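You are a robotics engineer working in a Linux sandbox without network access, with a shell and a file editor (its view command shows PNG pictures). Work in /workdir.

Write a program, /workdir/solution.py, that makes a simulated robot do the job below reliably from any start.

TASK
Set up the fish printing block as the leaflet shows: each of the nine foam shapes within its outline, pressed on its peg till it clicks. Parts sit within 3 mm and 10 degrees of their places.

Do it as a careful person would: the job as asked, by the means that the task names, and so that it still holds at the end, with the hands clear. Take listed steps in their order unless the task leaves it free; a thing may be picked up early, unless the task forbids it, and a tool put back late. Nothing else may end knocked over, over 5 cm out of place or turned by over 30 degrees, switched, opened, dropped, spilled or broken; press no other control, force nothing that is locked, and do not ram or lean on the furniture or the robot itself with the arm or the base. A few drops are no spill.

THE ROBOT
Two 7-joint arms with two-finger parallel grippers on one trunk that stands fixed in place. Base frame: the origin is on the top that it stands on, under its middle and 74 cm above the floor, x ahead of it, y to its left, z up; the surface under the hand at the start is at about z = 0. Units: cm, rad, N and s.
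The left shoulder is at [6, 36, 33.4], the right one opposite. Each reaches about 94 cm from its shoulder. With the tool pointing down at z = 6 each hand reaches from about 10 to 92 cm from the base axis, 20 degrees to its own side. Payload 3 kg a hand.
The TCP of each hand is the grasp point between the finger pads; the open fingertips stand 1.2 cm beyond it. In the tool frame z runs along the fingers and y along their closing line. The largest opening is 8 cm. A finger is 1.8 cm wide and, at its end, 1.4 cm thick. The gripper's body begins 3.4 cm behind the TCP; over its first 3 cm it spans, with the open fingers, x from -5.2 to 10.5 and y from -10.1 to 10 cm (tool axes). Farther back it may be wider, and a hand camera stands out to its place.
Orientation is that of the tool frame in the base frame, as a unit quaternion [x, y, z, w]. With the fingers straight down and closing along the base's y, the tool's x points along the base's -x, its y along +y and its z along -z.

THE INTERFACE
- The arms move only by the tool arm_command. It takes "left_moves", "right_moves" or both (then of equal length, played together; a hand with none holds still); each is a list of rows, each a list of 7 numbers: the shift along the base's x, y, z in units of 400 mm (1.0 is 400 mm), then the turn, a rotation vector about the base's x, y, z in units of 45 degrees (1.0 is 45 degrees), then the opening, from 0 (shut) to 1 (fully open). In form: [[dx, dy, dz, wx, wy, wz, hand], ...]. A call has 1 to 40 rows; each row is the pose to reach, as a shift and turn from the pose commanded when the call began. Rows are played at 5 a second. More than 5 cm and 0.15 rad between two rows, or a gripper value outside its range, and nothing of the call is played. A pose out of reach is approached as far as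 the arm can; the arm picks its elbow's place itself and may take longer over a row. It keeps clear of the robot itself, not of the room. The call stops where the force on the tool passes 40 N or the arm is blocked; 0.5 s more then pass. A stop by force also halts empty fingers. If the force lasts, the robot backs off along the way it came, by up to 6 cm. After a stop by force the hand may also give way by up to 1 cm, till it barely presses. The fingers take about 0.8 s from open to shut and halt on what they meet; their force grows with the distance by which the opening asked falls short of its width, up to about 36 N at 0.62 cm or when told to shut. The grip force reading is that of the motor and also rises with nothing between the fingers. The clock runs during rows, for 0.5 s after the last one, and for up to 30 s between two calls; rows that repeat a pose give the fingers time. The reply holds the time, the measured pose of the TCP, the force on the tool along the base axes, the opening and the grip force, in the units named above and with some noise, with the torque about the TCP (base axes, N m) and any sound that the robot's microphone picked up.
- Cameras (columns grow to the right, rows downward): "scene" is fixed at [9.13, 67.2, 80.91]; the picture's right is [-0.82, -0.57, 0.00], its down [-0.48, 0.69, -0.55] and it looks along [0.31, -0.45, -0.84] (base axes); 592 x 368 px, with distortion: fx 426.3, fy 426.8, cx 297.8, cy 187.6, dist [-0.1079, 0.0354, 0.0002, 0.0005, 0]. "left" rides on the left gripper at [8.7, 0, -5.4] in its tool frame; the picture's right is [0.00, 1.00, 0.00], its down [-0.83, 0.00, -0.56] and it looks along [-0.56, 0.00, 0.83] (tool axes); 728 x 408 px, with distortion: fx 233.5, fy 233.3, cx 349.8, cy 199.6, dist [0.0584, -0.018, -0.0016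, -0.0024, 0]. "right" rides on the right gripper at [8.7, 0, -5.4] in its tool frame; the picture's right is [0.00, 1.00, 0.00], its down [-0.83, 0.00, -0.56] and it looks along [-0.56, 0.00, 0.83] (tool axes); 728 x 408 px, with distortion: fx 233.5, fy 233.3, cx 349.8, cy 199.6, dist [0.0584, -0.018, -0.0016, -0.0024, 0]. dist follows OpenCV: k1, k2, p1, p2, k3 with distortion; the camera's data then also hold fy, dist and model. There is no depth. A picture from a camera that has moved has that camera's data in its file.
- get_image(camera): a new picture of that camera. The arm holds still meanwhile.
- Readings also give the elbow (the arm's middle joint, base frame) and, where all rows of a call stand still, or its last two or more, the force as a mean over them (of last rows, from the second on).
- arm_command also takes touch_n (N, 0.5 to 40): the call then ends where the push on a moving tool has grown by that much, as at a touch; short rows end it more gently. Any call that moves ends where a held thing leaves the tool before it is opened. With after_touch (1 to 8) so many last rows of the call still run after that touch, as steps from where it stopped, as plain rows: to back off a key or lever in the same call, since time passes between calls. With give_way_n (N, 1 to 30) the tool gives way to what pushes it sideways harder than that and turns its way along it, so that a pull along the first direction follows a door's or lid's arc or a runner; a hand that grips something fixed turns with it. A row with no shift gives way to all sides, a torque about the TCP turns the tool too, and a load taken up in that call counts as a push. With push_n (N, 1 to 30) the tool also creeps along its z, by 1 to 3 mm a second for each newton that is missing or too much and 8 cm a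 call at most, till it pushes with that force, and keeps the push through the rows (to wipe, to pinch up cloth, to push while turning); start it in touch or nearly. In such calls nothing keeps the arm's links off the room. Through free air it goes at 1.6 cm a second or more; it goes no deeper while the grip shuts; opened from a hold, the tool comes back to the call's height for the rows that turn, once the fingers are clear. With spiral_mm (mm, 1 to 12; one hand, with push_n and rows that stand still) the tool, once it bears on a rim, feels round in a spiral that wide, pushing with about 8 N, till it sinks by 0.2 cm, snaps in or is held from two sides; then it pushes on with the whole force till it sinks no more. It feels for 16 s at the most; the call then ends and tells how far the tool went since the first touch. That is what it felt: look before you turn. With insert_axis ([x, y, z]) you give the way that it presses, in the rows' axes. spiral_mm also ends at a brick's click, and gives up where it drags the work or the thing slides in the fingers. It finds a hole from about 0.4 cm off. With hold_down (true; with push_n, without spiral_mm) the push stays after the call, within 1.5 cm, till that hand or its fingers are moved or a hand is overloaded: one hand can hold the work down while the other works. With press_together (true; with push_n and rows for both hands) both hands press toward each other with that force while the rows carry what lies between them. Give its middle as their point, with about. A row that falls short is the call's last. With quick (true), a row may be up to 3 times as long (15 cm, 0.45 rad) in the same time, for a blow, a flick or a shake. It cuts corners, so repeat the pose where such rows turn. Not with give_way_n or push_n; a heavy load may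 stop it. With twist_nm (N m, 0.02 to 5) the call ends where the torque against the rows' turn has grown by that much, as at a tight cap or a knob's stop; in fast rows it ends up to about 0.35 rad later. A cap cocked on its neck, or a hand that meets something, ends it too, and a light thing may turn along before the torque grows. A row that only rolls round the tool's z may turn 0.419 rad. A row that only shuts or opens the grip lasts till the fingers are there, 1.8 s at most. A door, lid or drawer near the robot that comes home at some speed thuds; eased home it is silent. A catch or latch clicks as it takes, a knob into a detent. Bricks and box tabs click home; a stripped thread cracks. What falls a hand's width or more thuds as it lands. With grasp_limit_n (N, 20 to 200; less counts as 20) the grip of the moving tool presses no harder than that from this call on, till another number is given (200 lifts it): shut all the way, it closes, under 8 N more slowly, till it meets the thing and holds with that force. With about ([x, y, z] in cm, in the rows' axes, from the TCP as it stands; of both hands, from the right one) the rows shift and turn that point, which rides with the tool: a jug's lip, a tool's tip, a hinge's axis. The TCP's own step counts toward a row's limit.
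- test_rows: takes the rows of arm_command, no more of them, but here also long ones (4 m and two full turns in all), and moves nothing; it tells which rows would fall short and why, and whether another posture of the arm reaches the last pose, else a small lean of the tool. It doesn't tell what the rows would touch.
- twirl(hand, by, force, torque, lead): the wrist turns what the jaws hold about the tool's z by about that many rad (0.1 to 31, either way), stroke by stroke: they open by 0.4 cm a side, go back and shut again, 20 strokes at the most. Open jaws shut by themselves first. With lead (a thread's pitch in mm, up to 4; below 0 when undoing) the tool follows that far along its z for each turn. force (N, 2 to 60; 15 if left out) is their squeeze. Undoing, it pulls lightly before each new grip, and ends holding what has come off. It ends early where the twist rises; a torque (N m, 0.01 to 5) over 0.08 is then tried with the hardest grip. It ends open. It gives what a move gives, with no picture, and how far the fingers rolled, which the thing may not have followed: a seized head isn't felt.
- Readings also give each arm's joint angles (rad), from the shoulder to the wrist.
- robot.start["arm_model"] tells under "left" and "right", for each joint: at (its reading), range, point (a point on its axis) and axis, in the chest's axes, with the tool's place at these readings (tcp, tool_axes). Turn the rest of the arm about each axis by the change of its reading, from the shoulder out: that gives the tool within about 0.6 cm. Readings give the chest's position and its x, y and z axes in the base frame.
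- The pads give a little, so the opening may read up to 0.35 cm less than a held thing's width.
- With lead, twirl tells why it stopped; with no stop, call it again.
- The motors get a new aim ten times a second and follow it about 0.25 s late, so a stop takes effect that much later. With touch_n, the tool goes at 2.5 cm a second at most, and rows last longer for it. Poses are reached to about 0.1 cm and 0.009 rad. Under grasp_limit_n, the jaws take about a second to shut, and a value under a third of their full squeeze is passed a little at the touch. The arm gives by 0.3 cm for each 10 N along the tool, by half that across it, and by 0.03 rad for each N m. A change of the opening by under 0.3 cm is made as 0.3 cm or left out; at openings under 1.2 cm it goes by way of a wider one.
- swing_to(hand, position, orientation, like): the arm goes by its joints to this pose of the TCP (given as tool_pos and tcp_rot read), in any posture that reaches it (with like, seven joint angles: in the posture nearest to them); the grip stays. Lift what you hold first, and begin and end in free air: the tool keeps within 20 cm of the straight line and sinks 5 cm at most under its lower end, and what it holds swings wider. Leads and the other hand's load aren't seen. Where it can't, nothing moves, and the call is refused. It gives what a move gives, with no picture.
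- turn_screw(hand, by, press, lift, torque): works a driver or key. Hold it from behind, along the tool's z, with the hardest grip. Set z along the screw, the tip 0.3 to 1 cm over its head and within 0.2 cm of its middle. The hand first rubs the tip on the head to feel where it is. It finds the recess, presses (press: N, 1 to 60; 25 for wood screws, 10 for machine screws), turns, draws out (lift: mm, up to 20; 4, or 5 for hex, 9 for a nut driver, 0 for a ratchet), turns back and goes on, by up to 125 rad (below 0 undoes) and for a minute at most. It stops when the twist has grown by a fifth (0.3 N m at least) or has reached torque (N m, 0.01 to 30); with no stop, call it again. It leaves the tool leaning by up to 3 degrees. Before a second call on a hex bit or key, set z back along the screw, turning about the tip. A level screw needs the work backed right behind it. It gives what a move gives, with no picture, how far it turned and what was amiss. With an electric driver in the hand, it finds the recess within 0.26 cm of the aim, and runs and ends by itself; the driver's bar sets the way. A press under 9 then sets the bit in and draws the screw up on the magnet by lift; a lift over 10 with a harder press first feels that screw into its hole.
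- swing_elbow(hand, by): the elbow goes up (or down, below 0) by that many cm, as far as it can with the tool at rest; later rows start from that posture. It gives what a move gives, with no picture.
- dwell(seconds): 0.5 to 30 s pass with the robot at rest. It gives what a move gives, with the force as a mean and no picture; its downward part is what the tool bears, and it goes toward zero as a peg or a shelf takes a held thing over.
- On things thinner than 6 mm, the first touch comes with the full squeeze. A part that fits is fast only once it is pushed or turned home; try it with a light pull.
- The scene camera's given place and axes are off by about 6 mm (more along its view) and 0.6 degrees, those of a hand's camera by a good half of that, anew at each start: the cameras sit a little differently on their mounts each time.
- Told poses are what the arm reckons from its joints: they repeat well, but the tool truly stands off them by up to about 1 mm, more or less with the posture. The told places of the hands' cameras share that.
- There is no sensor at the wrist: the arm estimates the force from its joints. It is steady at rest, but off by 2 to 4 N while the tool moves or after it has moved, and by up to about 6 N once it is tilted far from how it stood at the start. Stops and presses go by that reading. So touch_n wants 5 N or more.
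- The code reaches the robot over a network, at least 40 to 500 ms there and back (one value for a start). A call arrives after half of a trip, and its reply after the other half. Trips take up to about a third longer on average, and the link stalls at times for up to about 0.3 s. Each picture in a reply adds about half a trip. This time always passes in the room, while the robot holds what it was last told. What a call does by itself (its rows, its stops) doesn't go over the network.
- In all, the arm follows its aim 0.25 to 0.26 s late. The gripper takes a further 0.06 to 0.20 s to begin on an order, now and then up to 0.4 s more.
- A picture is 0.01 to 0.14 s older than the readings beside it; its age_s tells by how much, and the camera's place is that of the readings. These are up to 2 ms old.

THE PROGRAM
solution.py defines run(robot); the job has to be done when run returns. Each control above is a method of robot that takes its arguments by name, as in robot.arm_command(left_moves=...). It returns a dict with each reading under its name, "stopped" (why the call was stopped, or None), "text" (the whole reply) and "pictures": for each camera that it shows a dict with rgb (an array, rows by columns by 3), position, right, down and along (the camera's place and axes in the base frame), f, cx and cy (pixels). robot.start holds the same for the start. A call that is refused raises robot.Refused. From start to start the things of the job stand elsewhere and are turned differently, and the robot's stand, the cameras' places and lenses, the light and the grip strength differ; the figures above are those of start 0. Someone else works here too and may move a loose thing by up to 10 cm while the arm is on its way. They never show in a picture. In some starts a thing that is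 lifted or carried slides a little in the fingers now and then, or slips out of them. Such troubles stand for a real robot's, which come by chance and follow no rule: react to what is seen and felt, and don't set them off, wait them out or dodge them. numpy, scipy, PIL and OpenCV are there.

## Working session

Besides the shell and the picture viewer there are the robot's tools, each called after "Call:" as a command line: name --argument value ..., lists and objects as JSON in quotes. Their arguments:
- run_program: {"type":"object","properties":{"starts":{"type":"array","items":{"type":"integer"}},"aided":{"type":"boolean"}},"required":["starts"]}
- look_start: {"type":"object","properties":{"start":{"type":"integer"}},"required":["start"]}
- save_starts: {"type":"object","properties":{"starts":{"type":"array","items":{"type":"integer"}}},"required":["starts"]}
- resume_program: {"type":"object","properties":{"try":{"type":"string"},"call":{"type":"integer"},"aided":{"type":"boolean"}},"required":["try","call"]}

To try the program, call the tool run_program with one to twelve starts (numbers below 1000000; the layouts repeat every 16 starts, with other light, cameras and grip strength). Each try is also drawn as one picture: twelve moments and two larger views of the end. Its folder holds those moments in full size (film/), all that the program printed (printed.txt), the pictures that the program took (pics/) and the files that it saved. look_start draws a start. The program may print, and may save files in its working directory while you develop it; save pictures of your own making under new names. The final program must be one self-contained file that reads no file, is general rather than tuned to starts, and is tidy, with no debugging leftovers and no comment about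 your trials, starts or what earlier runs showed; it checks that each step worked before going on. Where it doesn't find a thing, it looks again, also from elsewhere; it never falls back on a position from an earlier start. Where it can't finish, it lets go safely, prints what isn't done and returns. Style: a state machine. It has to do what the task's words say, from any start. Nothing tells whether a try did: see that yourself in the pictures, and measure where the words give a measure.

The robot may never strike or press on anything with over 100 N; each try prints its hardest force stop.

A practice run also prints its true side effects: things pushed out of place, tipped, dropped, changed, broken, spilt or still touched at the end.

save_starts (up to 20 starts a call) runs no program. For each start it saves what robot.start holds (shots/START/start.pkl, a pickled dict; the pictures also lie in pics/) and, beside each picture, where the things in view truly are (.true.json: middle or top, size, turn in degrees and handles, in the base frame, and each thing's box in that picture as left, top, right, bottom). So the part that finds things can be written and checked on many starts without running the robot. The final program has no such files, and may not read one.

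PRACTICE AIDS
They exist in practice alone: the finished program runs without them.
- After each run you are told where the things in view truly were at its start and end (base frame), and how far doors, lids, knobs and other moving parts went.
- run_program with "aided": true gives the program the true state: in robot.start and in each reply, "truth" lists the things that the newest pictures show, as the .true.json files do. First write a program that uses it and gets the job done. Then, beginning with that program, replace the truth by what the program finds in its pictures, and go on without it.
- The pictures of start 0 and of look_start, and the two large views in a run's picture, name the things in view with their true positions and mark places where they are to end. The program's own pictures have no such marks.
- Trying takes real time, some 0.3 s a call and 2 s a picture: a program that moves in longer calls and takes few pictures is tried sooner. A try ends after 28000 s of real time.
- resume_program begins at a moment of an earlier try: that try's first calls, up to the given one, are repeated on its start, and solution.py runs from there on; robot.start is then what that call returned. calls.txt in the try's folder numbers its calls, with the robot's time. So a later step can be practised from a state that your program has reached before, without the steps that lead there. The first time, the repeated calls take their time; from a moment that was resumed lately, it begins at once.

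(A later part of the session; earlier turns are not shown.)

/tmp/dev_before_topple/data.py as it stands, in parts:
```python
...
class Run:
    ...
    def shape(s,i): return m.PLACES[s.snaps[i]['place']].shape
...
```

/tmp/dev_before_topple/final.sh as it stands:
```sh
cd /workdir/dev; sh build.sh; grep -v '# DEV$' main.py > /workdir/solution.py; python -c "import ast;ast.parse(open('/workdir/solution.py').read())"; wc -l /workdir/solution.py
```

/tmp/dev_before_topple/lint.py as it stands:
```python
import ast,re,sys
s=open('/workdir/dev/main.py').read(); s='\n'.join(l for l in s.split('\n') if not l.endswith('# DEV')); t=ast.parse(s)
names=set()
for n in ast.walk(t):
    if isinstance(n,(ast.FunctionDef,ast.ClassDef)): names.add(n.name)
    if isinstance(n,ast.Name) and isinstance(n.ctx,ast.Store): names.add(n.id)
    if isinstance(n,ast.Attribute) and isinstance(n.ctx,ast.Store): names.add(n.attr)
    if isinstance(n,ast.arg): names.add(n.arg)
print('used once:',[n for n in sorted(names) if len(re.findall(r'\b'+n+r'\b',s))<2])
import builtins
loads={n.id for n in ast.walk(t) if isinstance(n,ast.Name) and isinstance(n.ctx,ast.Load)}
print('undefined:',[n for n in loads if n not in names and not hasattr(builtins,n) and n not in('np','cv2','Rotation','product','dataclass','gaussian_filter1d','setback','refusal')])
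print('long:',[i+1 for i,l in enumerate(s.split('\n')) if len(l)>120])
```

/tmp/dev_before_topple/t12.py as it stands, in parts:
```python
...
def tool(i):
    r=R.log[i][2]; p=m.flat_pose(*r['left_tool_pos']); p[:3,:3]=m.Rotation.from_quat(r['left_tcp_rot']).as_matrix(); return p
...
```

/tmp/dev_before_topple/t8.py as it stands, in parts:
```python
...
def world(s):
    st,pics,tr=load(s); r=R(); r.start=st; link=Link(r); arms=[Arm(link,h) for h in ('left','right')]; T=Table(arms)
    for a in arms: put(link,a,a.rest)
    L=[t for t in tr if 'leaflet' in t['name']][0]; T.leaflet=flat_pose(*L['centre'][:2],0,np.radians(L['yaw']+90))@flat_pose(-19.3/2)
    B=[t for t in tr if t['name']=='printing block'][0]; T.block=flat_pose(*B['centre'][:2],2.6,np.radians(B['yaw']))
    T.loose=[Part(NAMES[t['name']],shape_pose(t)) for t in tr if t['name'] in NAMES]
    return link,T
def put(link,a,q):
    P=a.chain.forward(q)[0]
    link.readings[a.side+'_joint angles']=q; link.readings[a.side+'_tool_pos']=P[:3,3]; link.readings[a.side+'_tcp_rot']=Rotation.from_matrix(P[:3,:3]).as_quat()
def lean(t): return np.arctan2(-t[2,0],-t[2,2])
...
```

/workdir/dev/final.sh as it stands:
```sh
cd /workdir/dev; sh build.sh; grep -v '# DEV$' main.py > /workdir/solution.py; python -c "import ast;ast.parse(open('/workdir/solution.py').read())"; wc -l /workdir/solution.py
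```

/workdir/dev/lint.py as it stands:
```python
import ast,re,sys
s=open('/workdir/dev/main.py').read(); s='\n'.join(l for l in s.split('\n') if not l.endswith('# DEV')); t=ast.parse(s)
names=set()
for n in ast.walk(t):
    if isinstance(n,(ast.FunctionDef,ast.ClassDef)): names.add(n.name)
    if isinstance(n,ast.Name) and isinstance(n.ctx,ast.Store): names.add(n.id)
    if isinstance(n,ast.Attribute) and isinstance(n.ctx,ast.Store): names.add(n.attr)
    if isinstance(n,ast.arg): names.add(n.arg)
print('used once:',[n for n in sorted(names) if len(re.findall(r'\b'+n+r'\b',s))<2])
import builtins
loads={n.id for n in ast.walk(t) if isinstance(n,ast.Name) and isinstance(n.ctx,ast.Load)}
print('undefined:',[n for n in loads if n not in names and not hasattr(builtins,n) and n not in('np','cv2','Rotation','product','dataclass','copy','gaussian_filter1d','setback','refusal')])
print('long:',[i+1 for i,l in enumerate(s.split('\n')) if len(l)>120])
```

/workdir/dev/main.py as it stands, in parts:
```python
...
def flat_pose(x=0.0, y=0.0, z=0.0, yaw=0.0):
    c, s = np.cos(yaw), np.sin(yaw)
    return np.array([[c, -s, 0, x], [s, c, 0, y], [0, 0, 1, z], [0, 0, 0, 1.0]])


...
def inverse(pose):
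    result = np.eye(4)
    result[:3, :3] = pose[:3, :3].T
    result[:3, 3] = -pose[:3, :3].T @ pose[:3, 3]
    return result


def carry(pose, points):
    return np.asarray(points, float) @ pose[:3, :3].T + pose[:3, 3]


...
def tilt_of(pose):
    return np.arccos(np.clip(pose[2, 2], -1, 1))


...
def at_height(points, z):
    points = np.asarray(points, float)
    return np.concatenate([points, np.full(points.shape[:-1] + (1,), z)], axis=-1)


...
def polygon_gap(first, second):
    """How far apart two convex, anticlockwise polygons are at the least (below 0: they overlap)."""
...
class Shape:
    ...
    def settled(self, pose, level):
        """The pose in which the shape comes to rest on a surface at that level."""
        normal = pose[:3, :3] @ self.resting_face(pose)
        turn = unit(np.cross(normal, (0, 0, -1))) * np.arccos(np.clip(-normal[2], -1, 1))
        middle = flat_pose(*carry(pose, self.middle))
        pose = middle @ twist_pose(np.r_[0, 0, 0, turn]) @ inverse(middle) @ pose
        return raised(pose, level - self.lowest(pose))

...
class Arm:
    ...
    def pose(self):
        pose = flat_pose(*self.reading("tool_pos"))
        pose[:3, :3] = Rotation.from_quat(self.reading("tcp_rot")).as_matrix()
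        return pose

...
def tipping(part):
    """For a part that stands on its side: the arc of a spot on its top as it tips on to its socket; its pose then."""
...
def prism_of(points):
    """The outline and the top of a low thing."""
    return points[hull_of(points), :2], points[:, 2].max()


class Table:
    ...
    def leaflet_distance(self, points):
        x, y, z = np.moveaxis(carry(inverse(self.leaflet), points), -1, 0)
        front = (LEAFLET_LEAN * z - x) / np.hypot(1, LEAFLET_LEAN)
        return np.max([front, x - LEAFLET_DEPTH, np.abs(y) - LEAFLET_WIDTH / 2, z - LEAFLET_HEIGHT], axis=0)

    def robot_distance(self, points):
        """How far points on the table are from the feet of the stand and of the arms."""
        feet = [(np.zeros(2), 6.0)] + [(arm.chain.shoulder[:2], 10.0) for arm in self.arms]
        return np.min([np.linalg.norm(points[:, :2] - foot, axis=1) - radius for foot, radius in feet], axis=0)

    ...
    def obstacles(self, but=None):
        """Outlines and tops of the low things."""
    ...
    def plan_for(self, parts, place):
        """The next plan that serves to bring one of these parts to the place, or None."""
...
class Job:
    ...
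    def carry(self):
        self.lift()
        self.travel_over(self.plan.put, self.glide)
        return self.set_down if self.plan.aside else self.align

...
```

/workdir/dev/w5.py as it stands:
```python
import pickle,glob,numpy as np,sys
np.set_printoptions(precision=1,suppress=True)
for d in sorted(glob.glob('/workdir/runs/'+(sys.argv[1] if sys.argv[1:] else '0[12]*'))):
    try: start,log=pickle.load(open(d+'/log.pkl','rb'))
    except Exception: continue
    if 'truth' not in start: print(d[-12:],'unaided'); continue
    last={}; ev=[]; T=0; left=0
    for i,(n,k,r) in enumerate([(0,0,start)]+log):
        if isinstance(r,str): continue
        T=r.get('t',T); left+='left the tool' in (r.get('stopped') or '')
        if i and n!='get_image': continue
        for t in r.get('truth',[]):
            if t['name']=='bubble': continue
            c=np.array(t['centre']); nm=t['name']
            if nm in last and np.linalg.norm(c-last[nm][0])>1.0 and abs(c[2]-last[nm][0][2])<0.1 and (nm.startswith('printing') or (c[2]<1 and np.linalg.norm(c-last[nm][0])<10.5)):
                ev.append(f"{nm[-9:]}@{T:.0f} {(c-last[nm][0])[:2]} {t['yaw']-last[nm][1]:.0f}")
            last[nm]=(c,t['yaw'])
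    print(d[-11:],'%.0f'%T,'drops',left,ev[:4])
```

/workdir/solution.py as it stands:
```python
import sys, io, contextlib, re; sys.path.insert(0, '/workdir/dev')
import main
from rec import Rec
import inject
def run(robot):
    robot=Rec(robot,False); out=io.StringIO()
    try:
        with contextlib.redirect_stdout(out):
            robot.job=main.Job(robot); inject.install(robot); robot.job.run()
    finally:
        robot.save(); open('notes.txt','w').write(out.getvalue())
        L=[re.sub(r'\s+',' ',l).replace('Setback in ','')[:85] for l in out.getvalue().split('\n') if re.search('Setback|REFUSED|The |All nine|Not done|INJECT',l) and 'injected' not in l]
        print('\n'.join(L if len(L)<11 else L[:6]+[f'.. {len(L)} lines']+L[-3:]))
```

```bash
cd /workdir/dev; rm -f scenario.json; python w5.py 2>&1 | tail -30 | cut -c1-170; cat > x6.py <<'E'
from t8 import *
rng=np.random.default_rng(int(sys.argv[1])); bad=0; N=int(sys.argv[2])
for trial in range(N):
    s=16+trial%16; link,T=world(s); k=rng.integers(9); pl=PLACES[k]
    for q in PLACES[:k]:
        T.loose.remove(next(p for p in T.loose if p.shape is q.shape)); T.covered.append(q)
    part=next(p for p in T.loose if p.shape is pl.shape); P=part.pose
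    for _ in range(1000):
        d=rng.uniform(5,10); t=rng.uniform(0,6.283); pose=flat_pose(d*np.cos(t),d*np.sin(t))@P
        poly=prism_of(carry(pose,pl.shape.corners))[0]
        if min(polygon_gap(poly,o) for o,_ in T.obstacles(but=part))>0.1 and T.leaflet_distance(at_height(poly,0)).min()>0.1 and T.robot_distance(poly).min()>0: break
    part.pose=pose; seq=[]; t0=time.time(); start=(pl.shape.name,pose[:2,3].round(),'leaf %.1f robot %.1f'%(T.leaflet_distance(at_height(poly,0)).min(),T.robot_distance(poly).min()))
    for step in range(5):
        p=T.plan_for([part],pl)
        if p is None: seq.append('NONE'); break
        if p.put is None: p.part.pose=tipping(p.part)[1]; seq.append('topple')
        elif p.aside:
            p.part.pose=p.part.shape.settled(p.put.tool@inverse(p.grip.tool),0)
            seq.append(('aside' if p.part is part else 'neighbour')+'(%.1f,%.1f,%.1f->%d)'%(p.grip.cost,lean(p.pick.tool),lean(p.put.tool),round(np.degrees(tilt_of(p.part.pose)))))
        else: seq.append('direct'); break
    bad+=seq[-1]!='direct'
    if seq[-1]!='direct' or len(seq)>2: print(s,start,' '.join(seq),'%.0fs'%(time.time()-t0),flush=True)
print('bad',bad,'of',N)
E
(python x6.py 1 160 > /tmp/a.txt & python x6.py 2 160 > /tmp/b.txt; wait); cat /tmp/a.txt /tmp/b.txt
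```

```text
021_start51 793 drops 2 ['fish head@69 [-3.5  2. ] 20']
021_start53 1984 drops 0 ['ing block@27 [-3.9 -4.5] 0', 'small fin@525 [ 2.4 -1.7] -19']
022_start50 140 drops 0 []
026_start47 1663 drops 0 ['ing block@71 [-3.  -4.6] 0', 'ing block@97 [2.  3.8] 0', 'ow stripe@162 [-0.7  1.6] 11']
026_start49 1207 drops 0 ['ing block@71 [-7.   1.4] 0', 'ing block@108 [2.6 0.1] 0', 'ow stripe@408 [-7.9  0.8] 16', 'ed stripe@552 [ 4.8 -8.5] -25']
026_start53 1358 drops 4 ['ing block@89 [-6.7  0.6] 0', 'ing block@121 [ 2.9 -0.1] -1']
027_start47 819 drops 0 ['ing block@65 [-3.3 -3.3] 0', 'ing block@89 [3.  0.1] 0', 'ow stripe@227 [ 6.6 -2. ] 14']
027_start49 804 drops 1 ['ing block@79 [-4.4 -1.8] 0', 'ing block@104 [2.8 0. ] 0', 'fish tail@260 [ 5.  -1.7] -348', 'ow stripe@354 [-8.  1.] -104']
027_start53 1212 drops 2 ['ing block@89 [-6.9  0.7] 0', 'ing block@124 [ 2.9 -0.1] 0', 'fish tail@356 [3.7 1.4] 165']
027_start55 725 drops 0 ['ing block@69 [-5.1 -3.5] 0', 'ing block@92 [1.9 1.2] 0', 'ing block@125 [ 4.4 -0.2] 3', 'en stripe@381 [-1.7  5. ] 0']
027_start56 665 drops 0 ['ed stripe@243 [ 0.2 10. ] -22']
027_start57 679 drops 0 ['ing block@81 [-3.5  7.3] -1', 'ing block@113 [2.6 0. ] 1', 'fish tail@166 [-4.1 -4. ] 8']
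028_start60 409 drops 1 ['fish tail@94 [-4.9 -7.2] 3', 'large fin@291 [0.1 1.7] 6']
028_start61 531 drops 0 ['ed stripe@243 [-8.5  2.6] 128']
028_start62 429 drops 0 []
028_start63 487 drops 1 ['ow stripe@182 [ 9.4 -4.2] -32', 'ow stripe@188 [ 2.5 -5.3] 2']
028_start64 401 drops 0 []
028_start65 615 drops 1 ['fish tail@156 [ 0.8 -1.3] 2', 'ow stripe@321 [-5.1 -2.1] -14', 'small fin@448 [5.3 7.4] 6']
028_start66 599 drops 1 ['ow stripe@158 [ 1.  -3.9] -102']
028_start67 360 drops 0 []
028_start68 575 drops 2 ['fish head@69 [2.4 6.7] 36']
028_start69 408 drops 0 []
028_start70 476 drops 0 []
028_start71 432 drops 0 ['ing block@69 [2.7 0. ] 0']
029_start72 614 drops 0 ['ed stripe@346 [ 0.1 10.1] -21']
029_start73 621 drops 0 ['fish tail@163 [-5.7  1.9] 13']
029_start74 1108 drops 4 ['fish head@78 [-6.8  3.2] -331', 'fish head@119 [-1.6 -0.6] 4', 'en stripe@548 [-4.9 -6.1] 1', 'large fin@905 [ 5.7 -4.5] 339']
029_start75 736 drops 2 ['ed stripe@310 [ 2.6 -4.8] -16']
029_start76 498 drops 0 []
029_start78 443 drops 0 ['fish tail@145 [ 4.2 -7.6] 6']
22 ('bubble', array([ 7., -2.]), 'leaf 40.2 robot 0.0') NONE 6s
21 ('bubble', array([ 57., -28.]), 'leaf 1.0 robot 40.4') NONE 4s
bad 2 of 160
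22 ('red stripe', array([50.,  0.]), 'leaf 0.2 robot 41.5') neighbour(2.2,-0.0,-0.0->0) aside(2.1,-0.0,-0.0->0) direct 6s
bad 0 of 160
```

```bash
cd /workdir && sh dev/final.sh && python dev/lint.py; wc -l solution.py; grep -n "DEV\|truth\|open(" solution.py | head; ls; ls dev
```

```text
2058 /workdir/solution.py
used once: []
undefined: []
long: []
2058 solution.py
dev
pics
runs
shots
solution.py
start0
__pycache__
align.pkl
ba.pkl
ba.py
ba2.py
be.py
bh.py
build.sh
cam0.py
col.py
d.py
data.py
devsol.sh
e.py
ed.py
ex.py
exam.pkl
exlib.py
fallback_018.py
final.sh
he.py
held.pkl
held2.pkl
inject.py
lint.py
main.py
mkalign.py
mkex.py
mkheld.py
mosaic.py
ne.py
old
p1_model.py
p2_vision.py
p3_arm.py
p4_plan.py
p5_job.py
peg.py
rec.py
replay.py
show.py
slides.py
story.sh
swings.pkl
t1.py
t10.py
t11.py
t12.py
t13.py
t14.py
t15.py
t16.py
t17.py
t18.py
t19.py
t2.py
t20.py
t21.py
t22.py
t3.py
t4.py
t5.py
t6.py
t7.py
t8.py
t9.py
u1.py
u10.py
u2.py
u3.py
u4.py
u5.py
u6.py
u7.py
u8.py
u9.py
v1.py
v2.py
v3.py
v4.py
v5.py
v6.py
w1.py
w10.py
w2.py
w3.py
w4.py
w5.py
w6.py
w7.py
w8.py
w9.py
wrapper.py
x1.py
x2.py
x3.py
x4.py
x5.py
x6.py
```

```bash
cd /workdir && sed -n 1,420p solution.py
```

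```text
"""Sets up the fish printing block: nine foam shapes, each pressed on its peg in the leaflet's order.

Units are cm, rad and N. A pose is a 4 x 4 matrix. The frame of a shape has its origin under the
middle of its socket and the axes that the block has once the shape is in place.
"""
from copy import copy
from dataclasses import dataclass
from itertools import product

import cv2
import numpy as np
from scipy.ndimage import gaussian_filter1d
from scipy.spatial.transform import Rotation

# ---------------------------------------------------------------------------------------------
# Geometry
# ---------------------------------------------------------------------------------------------


def flat_pose(x=0.0, y=0.0, z=0.0, yaw=0.0):
    c, s = np.cos(yaw), np.sin(yaw)
    return np.array([[c, -s, 0, x], [s, c, 0, y], [0, 0, 1, z], [0, 0, 0, 1.0]])


def twist_pose(twist):
    """The pose of a shift (first three numbers) and a rotation vector (last three)."""
    pose = np.eye(4)
    pose[:3, :3] = cv2.Rodrigues(np.array(twist[3:], float))[0]
    pose[:3, 3] = twist[:3]
    return pose


def turn_of(matrix):
    return Rotation.from_matrix(matrix[:3, :3]).as_rotvec()


def inverse(pose):
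    result = np.eye(4)
    result[:3, :3] = pose[:3, :3].T
    result[:3, 3] = -pose[:3, :3].T @ pose[:3, 3]
    return result


def carry(pose, points):
    return np.asarray(points, float) @ pose[:3, :3].T + pose[:3, 3]


def raised(pose, height):
    return flat_pose(z=height) @ pose


def yaw_of(pose):
    return np.arctan2(pose[1, 0], pose[0, 0])


def tilt_of(pose):
    return np.arccos(np.clip(pose[2, 2], -1, 1))


def poses_agree(first, second, shift, turn):
    between = inverse(first) @ second
    return np.linalg.norm(between[:3, 3]) < shift and np.linalg.norm(turn_of(between)) < turn


def wrap(angle, period=2 * np.pi):
    return (angle + period / 2) % period - period / 2


def at_height(points, z):
    points = np.asarray(points, float)
    return np.concatenate([points, np.full(points.shape[:-1] + (1,), z)], axis=-1)


def unit(vectors):
    return vectors / np.maximum(np.linalg.norm(vectors, axis=-1, keepdims=True), 1e-9)


def rectangle(x0, x1, y0, y1):
    return np.array([(x0, y0), (x1, y0), (x1, y1), (x0, y1)], float)


def circle(x, y, radius, corners=24):
    angles = np.arange(corners) * 2 * np.pi / corners
    return np.c_[x + radius * np.cos(angles), y + radius * np.sin(angles)]


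def outward_normals(polygon):
    along = unit(np.roll(polygon, -1, axis=0) - polygon)
    return np.c_[along[:, 1], -along[:, 0]]


def grown(polygon, margin):
    after = outward_normals(polygon)
    before = np.roll(after, 1, axis=0)
    return polygon + margin * (before + after) / (1 + (before * after).sum(1))[:, None]


def polygon_distance(polygon, points):
    """How far points lie outside a convex, anticlockwise polygon (below 0: inside)."""
    normals = outward_normals(polygon)
    return (points[..., :2] @ normals.T - (normals * polygon).sum(1)).max(-1)


def polygon_gap(first, second):
    """How far apart two convex, anticlockwise polygons are at the least (below 0: they overlap)."""
    def beyond(polygon, points):
        normals = outward_normals(polygon)
        return ((points @ normals.T).min(0) - (normals * polygon).sum(1)).max()

    return max(beyond(first, second), beyond(second, first))


def footprint(pose, polygon):
    return carry(pose, at_height(polygon, 0.0))[:, :2]


def hull_of(points):
    """Indices of the points on their convex hull, anticlockwise."""
    return cv2.convexHull(np.float32(np.round(points[:, :2], 3)), returnPoints=False)[:, 0]


def edge_samples(polygon, spacing, inset):
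    """Points along a polygon, kept off its corners, with the outward normal at each."""
    points, normals = [], []
    ends = np.roll(polygon, -1, axis=0)
    for start, end, normal in zip(polygon, ends, outward_normals(polygon)):
        length = np.linalg.norm(end - start)
        free = min(inset / length, 0.25)
        count = max(1, int(round(length * (1 - 2 * free) / spacing)))
        share = free + (1 - 2 * free) * (np.arange(count) + 0.5) / count
        points.append(start + share[:, None] * (end - start))
        normals.append(np.tile(normal, (count, 1)))
    return np.vstack(points), np.vstack(normals)


def solve(residuals, start, spread, noise, rounds=4):
    """Robust Gauss-Newton. Each unknown has a prior about 0 with the given spread (0: fixed)."""
    x = np.array(start, float)
    spread = np.asarray(spread, float)
    free = np.flatnonzero(spread > 0)
    for _ in range(rounds):
        r = residuals(x)
        jacobian = np.array([(residuals(x + 1e-4 * np.eye(len(x))[i]) - r) / 1e-4 for i in free]).T
        scale = max(noise, 1.5 * np.median(np.abs(r)))
        weights = 1 / (1 + (r / (2 * scale)) ** 2) / scale ** 2
        prior = 1 / spread[free] ** 2
        normal = jacobian.T @ (weights[:, None] * jacobian) + np.diag(prior)
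        x[free] -= np.linalg.solve(normal, jacobian.T @ (weights * r) + prior * x[free])
    return x


# ---------------------------------------------------------------------------------------------
# The printing set
# ---------------------------------------------------------------------------------------------

BOARD = rectangle(-13.5, 13.5, -8.5, 8.5)
BOARD_HEIGHT = 2.6
PEG_WIDTH, PEG_HEIGHT = 0.9, 0.8
THICKNESS = 1.7
SEAM_HEIGHT, TOP_INSET = 1.2, 0.12
LEAFLET_WIDTH, LEAFLET_DEPTH, LEAFLET_HEIGHT, LEAFLET_LEAN = 42.0, 19.3, 26.5, 0.5


@dataclass(eq=False)
class Shape:
    """A foam shape. Its tint is (log R/G, log B/G) against the table's; its sides show a swell beyond its outline."""
    name: str
    outline: np.ndarray
    period: float
    tint: tuple
    grips: list
    swell: float = 0.0

    def __post_init__(self):
        self.shown = grown(self.outline, self.swell)
        self.corners = np.vstack([at_height(self.shown, 0.0), at_height(self.shown, SEAM_HEIGHT),
                                  at_height(grown(self.shown, -TOP_INSET), THICKNESS)])
        moments = cv2.moments(np.float32(self.outline))
        self.middle = np.array([moments["m10"] / moments["m00"], moments["m01"] / moments["m00"], THICKNESS / 2])
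        sides = outward_normals(self.outline)
        self.normals = np.vstack([at_height(sides, 0.0), (0, 0, -1), (0, 0, 1)])
        self.offsets = np.r_[(sides * self.outline).sum(1), 0.0, THICKNESS]
        self.turns = np.arange(0, 2 * np.pi - 0.01, self.period or np.pi / 9)

    def lowest(self, pose):
        return carry(pose, self.corners)[:, 2].min()

    def resting_face(self, pose):
        """The normal of the face that the shape falls on when it is let go in this pose."""
        downward = np.maximum(-self.normals @ pose[2, :3], 1e-6)
        return self.normals[((self.offsets - self.normals @ self.middle) / downward).argmin()]

    def settled(self, pose, level):
        """The pose in which the shape comes to rest on a surface at that level."""
        normal = pose[:3, :3] @ self.resting_face(pose)
        turn = unit(np.cross(normal, (0, 0, -1))) * np.arccos(np.clip(-normal[2], -1, 1))
        middle = flat_pose(*carry(pose, self.middle))
        pose = middle @ twist_pose(np.r_[0, 0, 0, turn]) @ inverse(middle) @ pose
        return raised(pose, level - self.lowest(pose))

    def turned_like(self, pose, other):
        """Of the poses in which the shape looks the same, the one nearest to another."""
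        between = inverse(pose) @ other
        difference = np.arctan2(between[1, 0] - between[0, 1], between[0, 0] + between[1, 1])
        return pose @ flat_pose(yaw=difference - wrap(difference, self.period) if self.period else difference)


@dataclass(eq=False)
class Place:
    """An outline on the block, with its peg."""
    shape: Shape
    peg: tuple

    def __post_init__(self):
        self.pose = flat_pose(*self.peg)
        self.outline = self.shape.outline + self.peg


def body_slice(x0, x1, peg):
    """A slice of the fish's body, whose back and belly are parabolas."""
    x = np.linspace(x0, x1, 4)
    half = 2.8 * (1 - (x / 9) ** 2)
    return np.vstack([np.c_[x, -half], np.c_[x, half][::-1]]) - (peg, 0)


def parallelogram(length, height, shear):
    return np.array([(-length - shear, -height), (length - shear, -height),
                     (length + shear, height), (-length + shear, height)]) / 2


# A grip is (direction of the closing line in degrees, shift of the fingers across that line).
FULL, HALF = 2 * np.pi, np.pi
HEAD = Shape("head", body_slice(-8.4, -4.9, -6.2), FULL, (0.61, -0.60), [(0, 0.0), (90, -0.9)], 0.015)
TAIL = Shape("tail", np.array([(-2.1, -1.2), (2.1, -2.7), (2.1, 2.7), (-2.1, 1.2)]), FULL, (0.22, 1.0),
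             [(0, 0.0), (90, -1.7)])
YELLOW = Shape("yellow stripe", body_slice(-4.4, -1.7, -3.05), FULL, (-0.06, -1.24), [(90, -0.95), (0, 0.0)])
RED = Shape("red stripe", body_slice(-1.2, 1.2, 0.0), HALF, (1.0, 0.17), [(90, 0.0), (0, 0.0)])
GREEN = Shape("green stripe", body_slice(1.7, 5.6, 3.65), FULL, (-0.98, -0.46), [(90, 1.35), (0, 0.0)], 0.005)
SMALL_FIN = Shape("small fin", parallelogram(2.8, 2.4, -1.2), HALF, (0.28, 0.43), [(26.6, -0.45), (90, 0.0)], 0.012)
LARGE_FIN = Shape("large fin", parallelogram(4.6, 2.6, 1.4), HALF, (-1.17, 0.22), [(-28.3, 0.65), (90, 0.0)], 0.008)
BUBBLE = Shape("bubble", circle(0, 0, 1.3), 0.0, (-0.72, 0.84), [(0, 0.0)], 0.022)
SHAPES = [HEAD, TAIL, YELLOW, RED, GREEN, SMALL_FIN, LARGE_FIN, BUBBLE]

# In the order of the leaflet's steps.
PLACES = [Place(HEAD, (-6.2, 0.0)), Place(TAIL, (8.2, 0.0)), Place(YELLOW, (-3.05, 0.0)), Place(RED, (0.0, 0.0)),
          Place(GREEN, (3.65, 0.0)), Place(SMALL_FIN, (0.4, -4.6)), Place(LARGE_FIN, (0.4, 4.7)),
          Place(BUBBLE, (-11.0, 3.1)), Place(BUBBLE, (-7.8, 5.8))]

# ---------------------------------------------------------------------------------------------
# Seeing
# ---------------------------------------------------------------------------------------------

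PLAIN_TINTS = [(0.0, 0.0), (0.0, -0.15), (0.08, -0.3), (-0.24, 0.22), (-0.33, 0.33), (0.0, 0.15), (0.12, -0.08)]
WORK_AREA = (0.0, 80.0, -70.0, 70.0)
PLAN_CELL = 0.4


class View:
    """A picture, with the pose of the tool and of the camera on it."""

    def __init__(self, picture, tool, mount, table_tint=None):
        self.rgb = np.asarray(picture["rgb"], np.float32)
        self.tool, self.pose = tool, tool @ mount
        self.focal = np.array([picture["f"], picture.get("fy", picture["f"])])
        self.centre = np.array([picture["cx"], picture["cy"]])
        self.distortion = np.array(picture.get("dist", np.zeros(5)), float)
        self.size = np.array(self.rgb.shape[1::-1])
        self.grey = np.log(self.rgb[..., :2].mean(2) + 5)
        smooth = np.log(cv2.GaussianBlur(self.rgb, (0, 0), 0.7) + 3)
        self.tint = smooth[..., [0, 2]] - smooth[..., [1]]
        self.table_tint = self.measure_table_tint() if table_tint is None else table_tint
        self.tint -= np.float32(self.table_tint)
        tints = np.float32([shape.tint for shape in SHAPES] + PLAIN_TINTS)
        self.labels = (self.tint @ tints.T - (tints ** 2).sum(1) / 2).argmax(2)

    @property
    def eye(self):
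        return self.pose[:3, 3]

    def project(self, points, pose=None):
        local = carry(inverse(self.pose if pose is None else pose), points)
        depth = np.maximum(local[..., 2], 0.2)
        x, y = local[..., 0] / depth, local[..., 1] / depth
        k1, k2, p1, p2, k3 = self.distortion
        r2 = np.minimum(x * x + y * y, 3.6)
        gain = 1 + r2 * (k1 + r2 * (k2 + r2 * k3))
        return np.stack([x * gain + 2 * p1 * x * y + p2 * (r2 + 2 * x * x),
                         y * gain + 2 * p2 * x * y + p1 * (r2 + 2 * y * y)], -1) * self.focal + self.centre

    def ray(self, pixel):
        matrix = np.array([[self.focal[0], 0, self.centre[0]], [0, self.focal[1], self.centre[1]], [0, 0, 1]])
        x, y = cv2.undistortPoints(np.array([[pixel]], float), matrix, self.distortion).ravel()
        return unit(self.pose[:3, :3] @ (x, y, 1))

    def on_plane(self, pixel, z):
        ray = self.ray(pixel)
        return self.eye + ray * (z - self.eye[2]) / min(ray[2], -1e-3)

    def colour_of(self, shape):
        return np.uint8(self.labels == SHAPES.index(shape))

    def shows(self, pixels, border=3):
        return ((pixels >= border) & (pixels <= self.size - 1 - border)).all(-1)

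    def scale_at(self, point):
        """Pixels for each cm at that point."""
        return self.focal[0] / max(carry(inverse(self.pose), point)[2], 1.0)

    @staticmethod
    def sample(image, pixels, method=cv2.INTER_LINEAR):
        grid = np.float32(pixels).reshape(len(pixels), -1, 2)
        values = cv2.remap(image, grid, None, method, borderMode=cv2.BORDER_REPLICATE)
        return values.reshape(pixels.shape[:-1] + image.shape[2:])

    def plan_of(self, image, z, cell):
        """The image redrawn over the work area at height z (rows along y, columns along x)."""
        x0, x1, y0, y1 = WORK_AREA
        grid = np.stack(np.meshgrid(np.arange(x0, x1, cell), np.arange(y0, y1, cell)), -1)
        pixels = self.project(at_height(grid, z))
        return self.sample(image, pixels), self.shows(pixels)

    def measure_table_tint(self):
        tint, shown = self.plan_of(self.tint, 0.0, 1.0)
        tint = tint[shown]
        warmth = tint[:, 0] - tint[:, 1]
        return np.median(tint[warmth > 0.6 * np.percentile(warmth, 75)], axis=0)

    def profiles(self, image, pixels, normals, offsets):
        """The image along each normal, as a mean over three lines side by side."""
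        sideways = normals[:, ::-1] * (1, -1)
        line = pixels[:, None] + offsets[None, :, None] * normals[:, None]
        return sum(self.sample(image, line + step * sideways[:, None], cv2.INTER_CUBIC) for step in (-1, 0, 1)) / 3

    def project_edges(self, points, tangents, outward):
        """Pixels of points on edges, with the edges' outward normals in the picture."""
        pixels = self.project(points)
        along = unit(self.project(points + 0.02 * tangents) - pixels)
        normals = along[:, ::-1] * (1, -1)
        signs = np.sign(((self.project(points + 0.02 * outward) - pixels) * normals).sum(1))
        return pixels, normals * np.where(signs == 0, 1, signs)[:, None]


PROFILE_STEP = 0.25


def strongest(response, offsets, reach):
    """Offset and height of each row's peak within reach; the height is 0 where it has none."""
    inside = np.abs(offsets) <= reach + PROFILE_STEP
    response, offsets = response[:, inside], offsets[inside]
    best = response.argmax(1)
    index = np.clip(best, 1, len(offsets) - 2)
    before, peak, after = (response[np.arange(len(best)), index + k] for k in (-1, 0, 1))
    shift = np.clip(0.5 * (before - after) / np.minimum(before - 2 * peak + after, -1e-9), -1, 1)
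    return offsets[index] + PROFILE_STEP * shift, np.where(best == index, peak, 0.0)


def profile_offsets(reach):
    return np.arange(-reach - 3.5, reach + 3.51, PROFILE_STEP)


def best_template(plan, inner, outers, yaws, span=WORK_AREA[:2]):
    """The score and the flat pose at which a plan is highest at the inner points against each set of outer ones."""
    first, last = (int((x - WORK_AREA[0]) / PLAN_CELL) for x in span)

    def means(points, yaw):
        cells = np.round(points @ flat_pose(yaw=yaw)[:2, :2].T / PLAN_CELL).astype(int)
        half = np.abs(cells).max(0)
        kernel = np.zeros(2 * half[::-1] + 1, np.float32)
        np.add.at(kernel, tuple((cells + half).T[::-1]), 1 / len(points))
        return cv2.filter2D(np.float32(plan), -1, kernel, borderType=cv2.BORDER_REPLICATE)[:, first:last]

    best = (-np.inf, None)
    for yaw in yaws:
        against = np.array([means(outer, yaw) for outer in outers])
        _, score, _, (column, row) = cv2.minMaxLoc(means(inner, yaw) - (against.max(0) + against.mean(0)) / 2)
        if score > best[0]:
            x, y = WORK_AREA[0] + (first + column) * PLAN_CELL, WORK_AREA[2] + row * PLAN_CELL
            best = (score, flat_pose(x, y, 0, yaw))
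    return best


def find_block(view):
    """The block's rough pose, but for a half turn: a rectangle more yellow than the table."""
    balanced = view.rgb * np.float32(np.exp([0.24 - view.table_tint[0], 0, -0.22 - view.table_tint[1]]))
    yellow = cv2.GaussianBlur(balanced[..., :2].mean(2) - balanced[..., 2], (0, 0), 1.0)
    plan, shown = view.plan_of(yellow, 0.0, 1.0)
    wood = np.clip(np.log(np.maximum(yellow, 1) / max(np.median(plan[shown]), 1)), -0.4, 0.9)
    wood[view.labels < len(SHAPES)] = 0
    plan, shown = view.plan_of(wood, BOARD_HEIGHT, PLAN_CELL)
    points, normals = edge_samples(BOARD, 0.4, 1.0)
    inner, outer = (np.vstack([points + normals * depth * side for depth in (0.6, 1.0, 1.5)]) for side in (-1, 1))
    score, pose = best_template(plan * shown, inner, [outer], np.radians(np.arange(0, 180, 2.5)))
    return raised(pose, BOARD_HEIGHT) if score > 0.3 else None


def find_leaflet(views):
    """The pose of the leaflet's front edge (x points into it): a white strip with table before and beside it."""
    plans = []
    for view in views:
        white = np.clip((view.tint[..., 1] - view.tint[..., 0] - 0.1) / 0.25, 0, 1)
        white[view.labels < len(SHAPES)] = 0
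        plan, shown = view.plan_of(white, 0.0, PLAN_CELL)
        plans.append((plan * shown, shown))
    total, count = np.sum(plans, axis=0)
    plan = total / np.maximum(count, 1)
    depths, along = (0.3, 0.7, 1.1), np.arange(0.2, LEAFLET_WIDTH, 0.4) - LEAFLET_WIDTH / 2
    strip = np.array([(x, y) for x in depths for y in along])
    beside = np.array([(x, LEAFLET_WIDTH / 2 + y) for x in depths for y in np.arange(0.3, 4, 0.4)])
    score, pose = best_template(plan, strip, [strip * (-1, 1), beside, beside * (1, -1)],
                                np.radians(np.arange(-40, 41, 1.5)), (30.0, 68.0))
    return pose if score > 0.4 else None


class BlockMarks:
    """What can be seen of the block: the outlines that are still free, and its rim."""

    def __init__(self, covered=()):
        self.covered = list(covered)
        lines = [edge_samples(place.outline, 0.25, 0.0) for place in PLACES if place not in covered]
        rim = edge_samples(BOARD - 0.07 * np.sign(BOARD), 1.0, 0.6)
```

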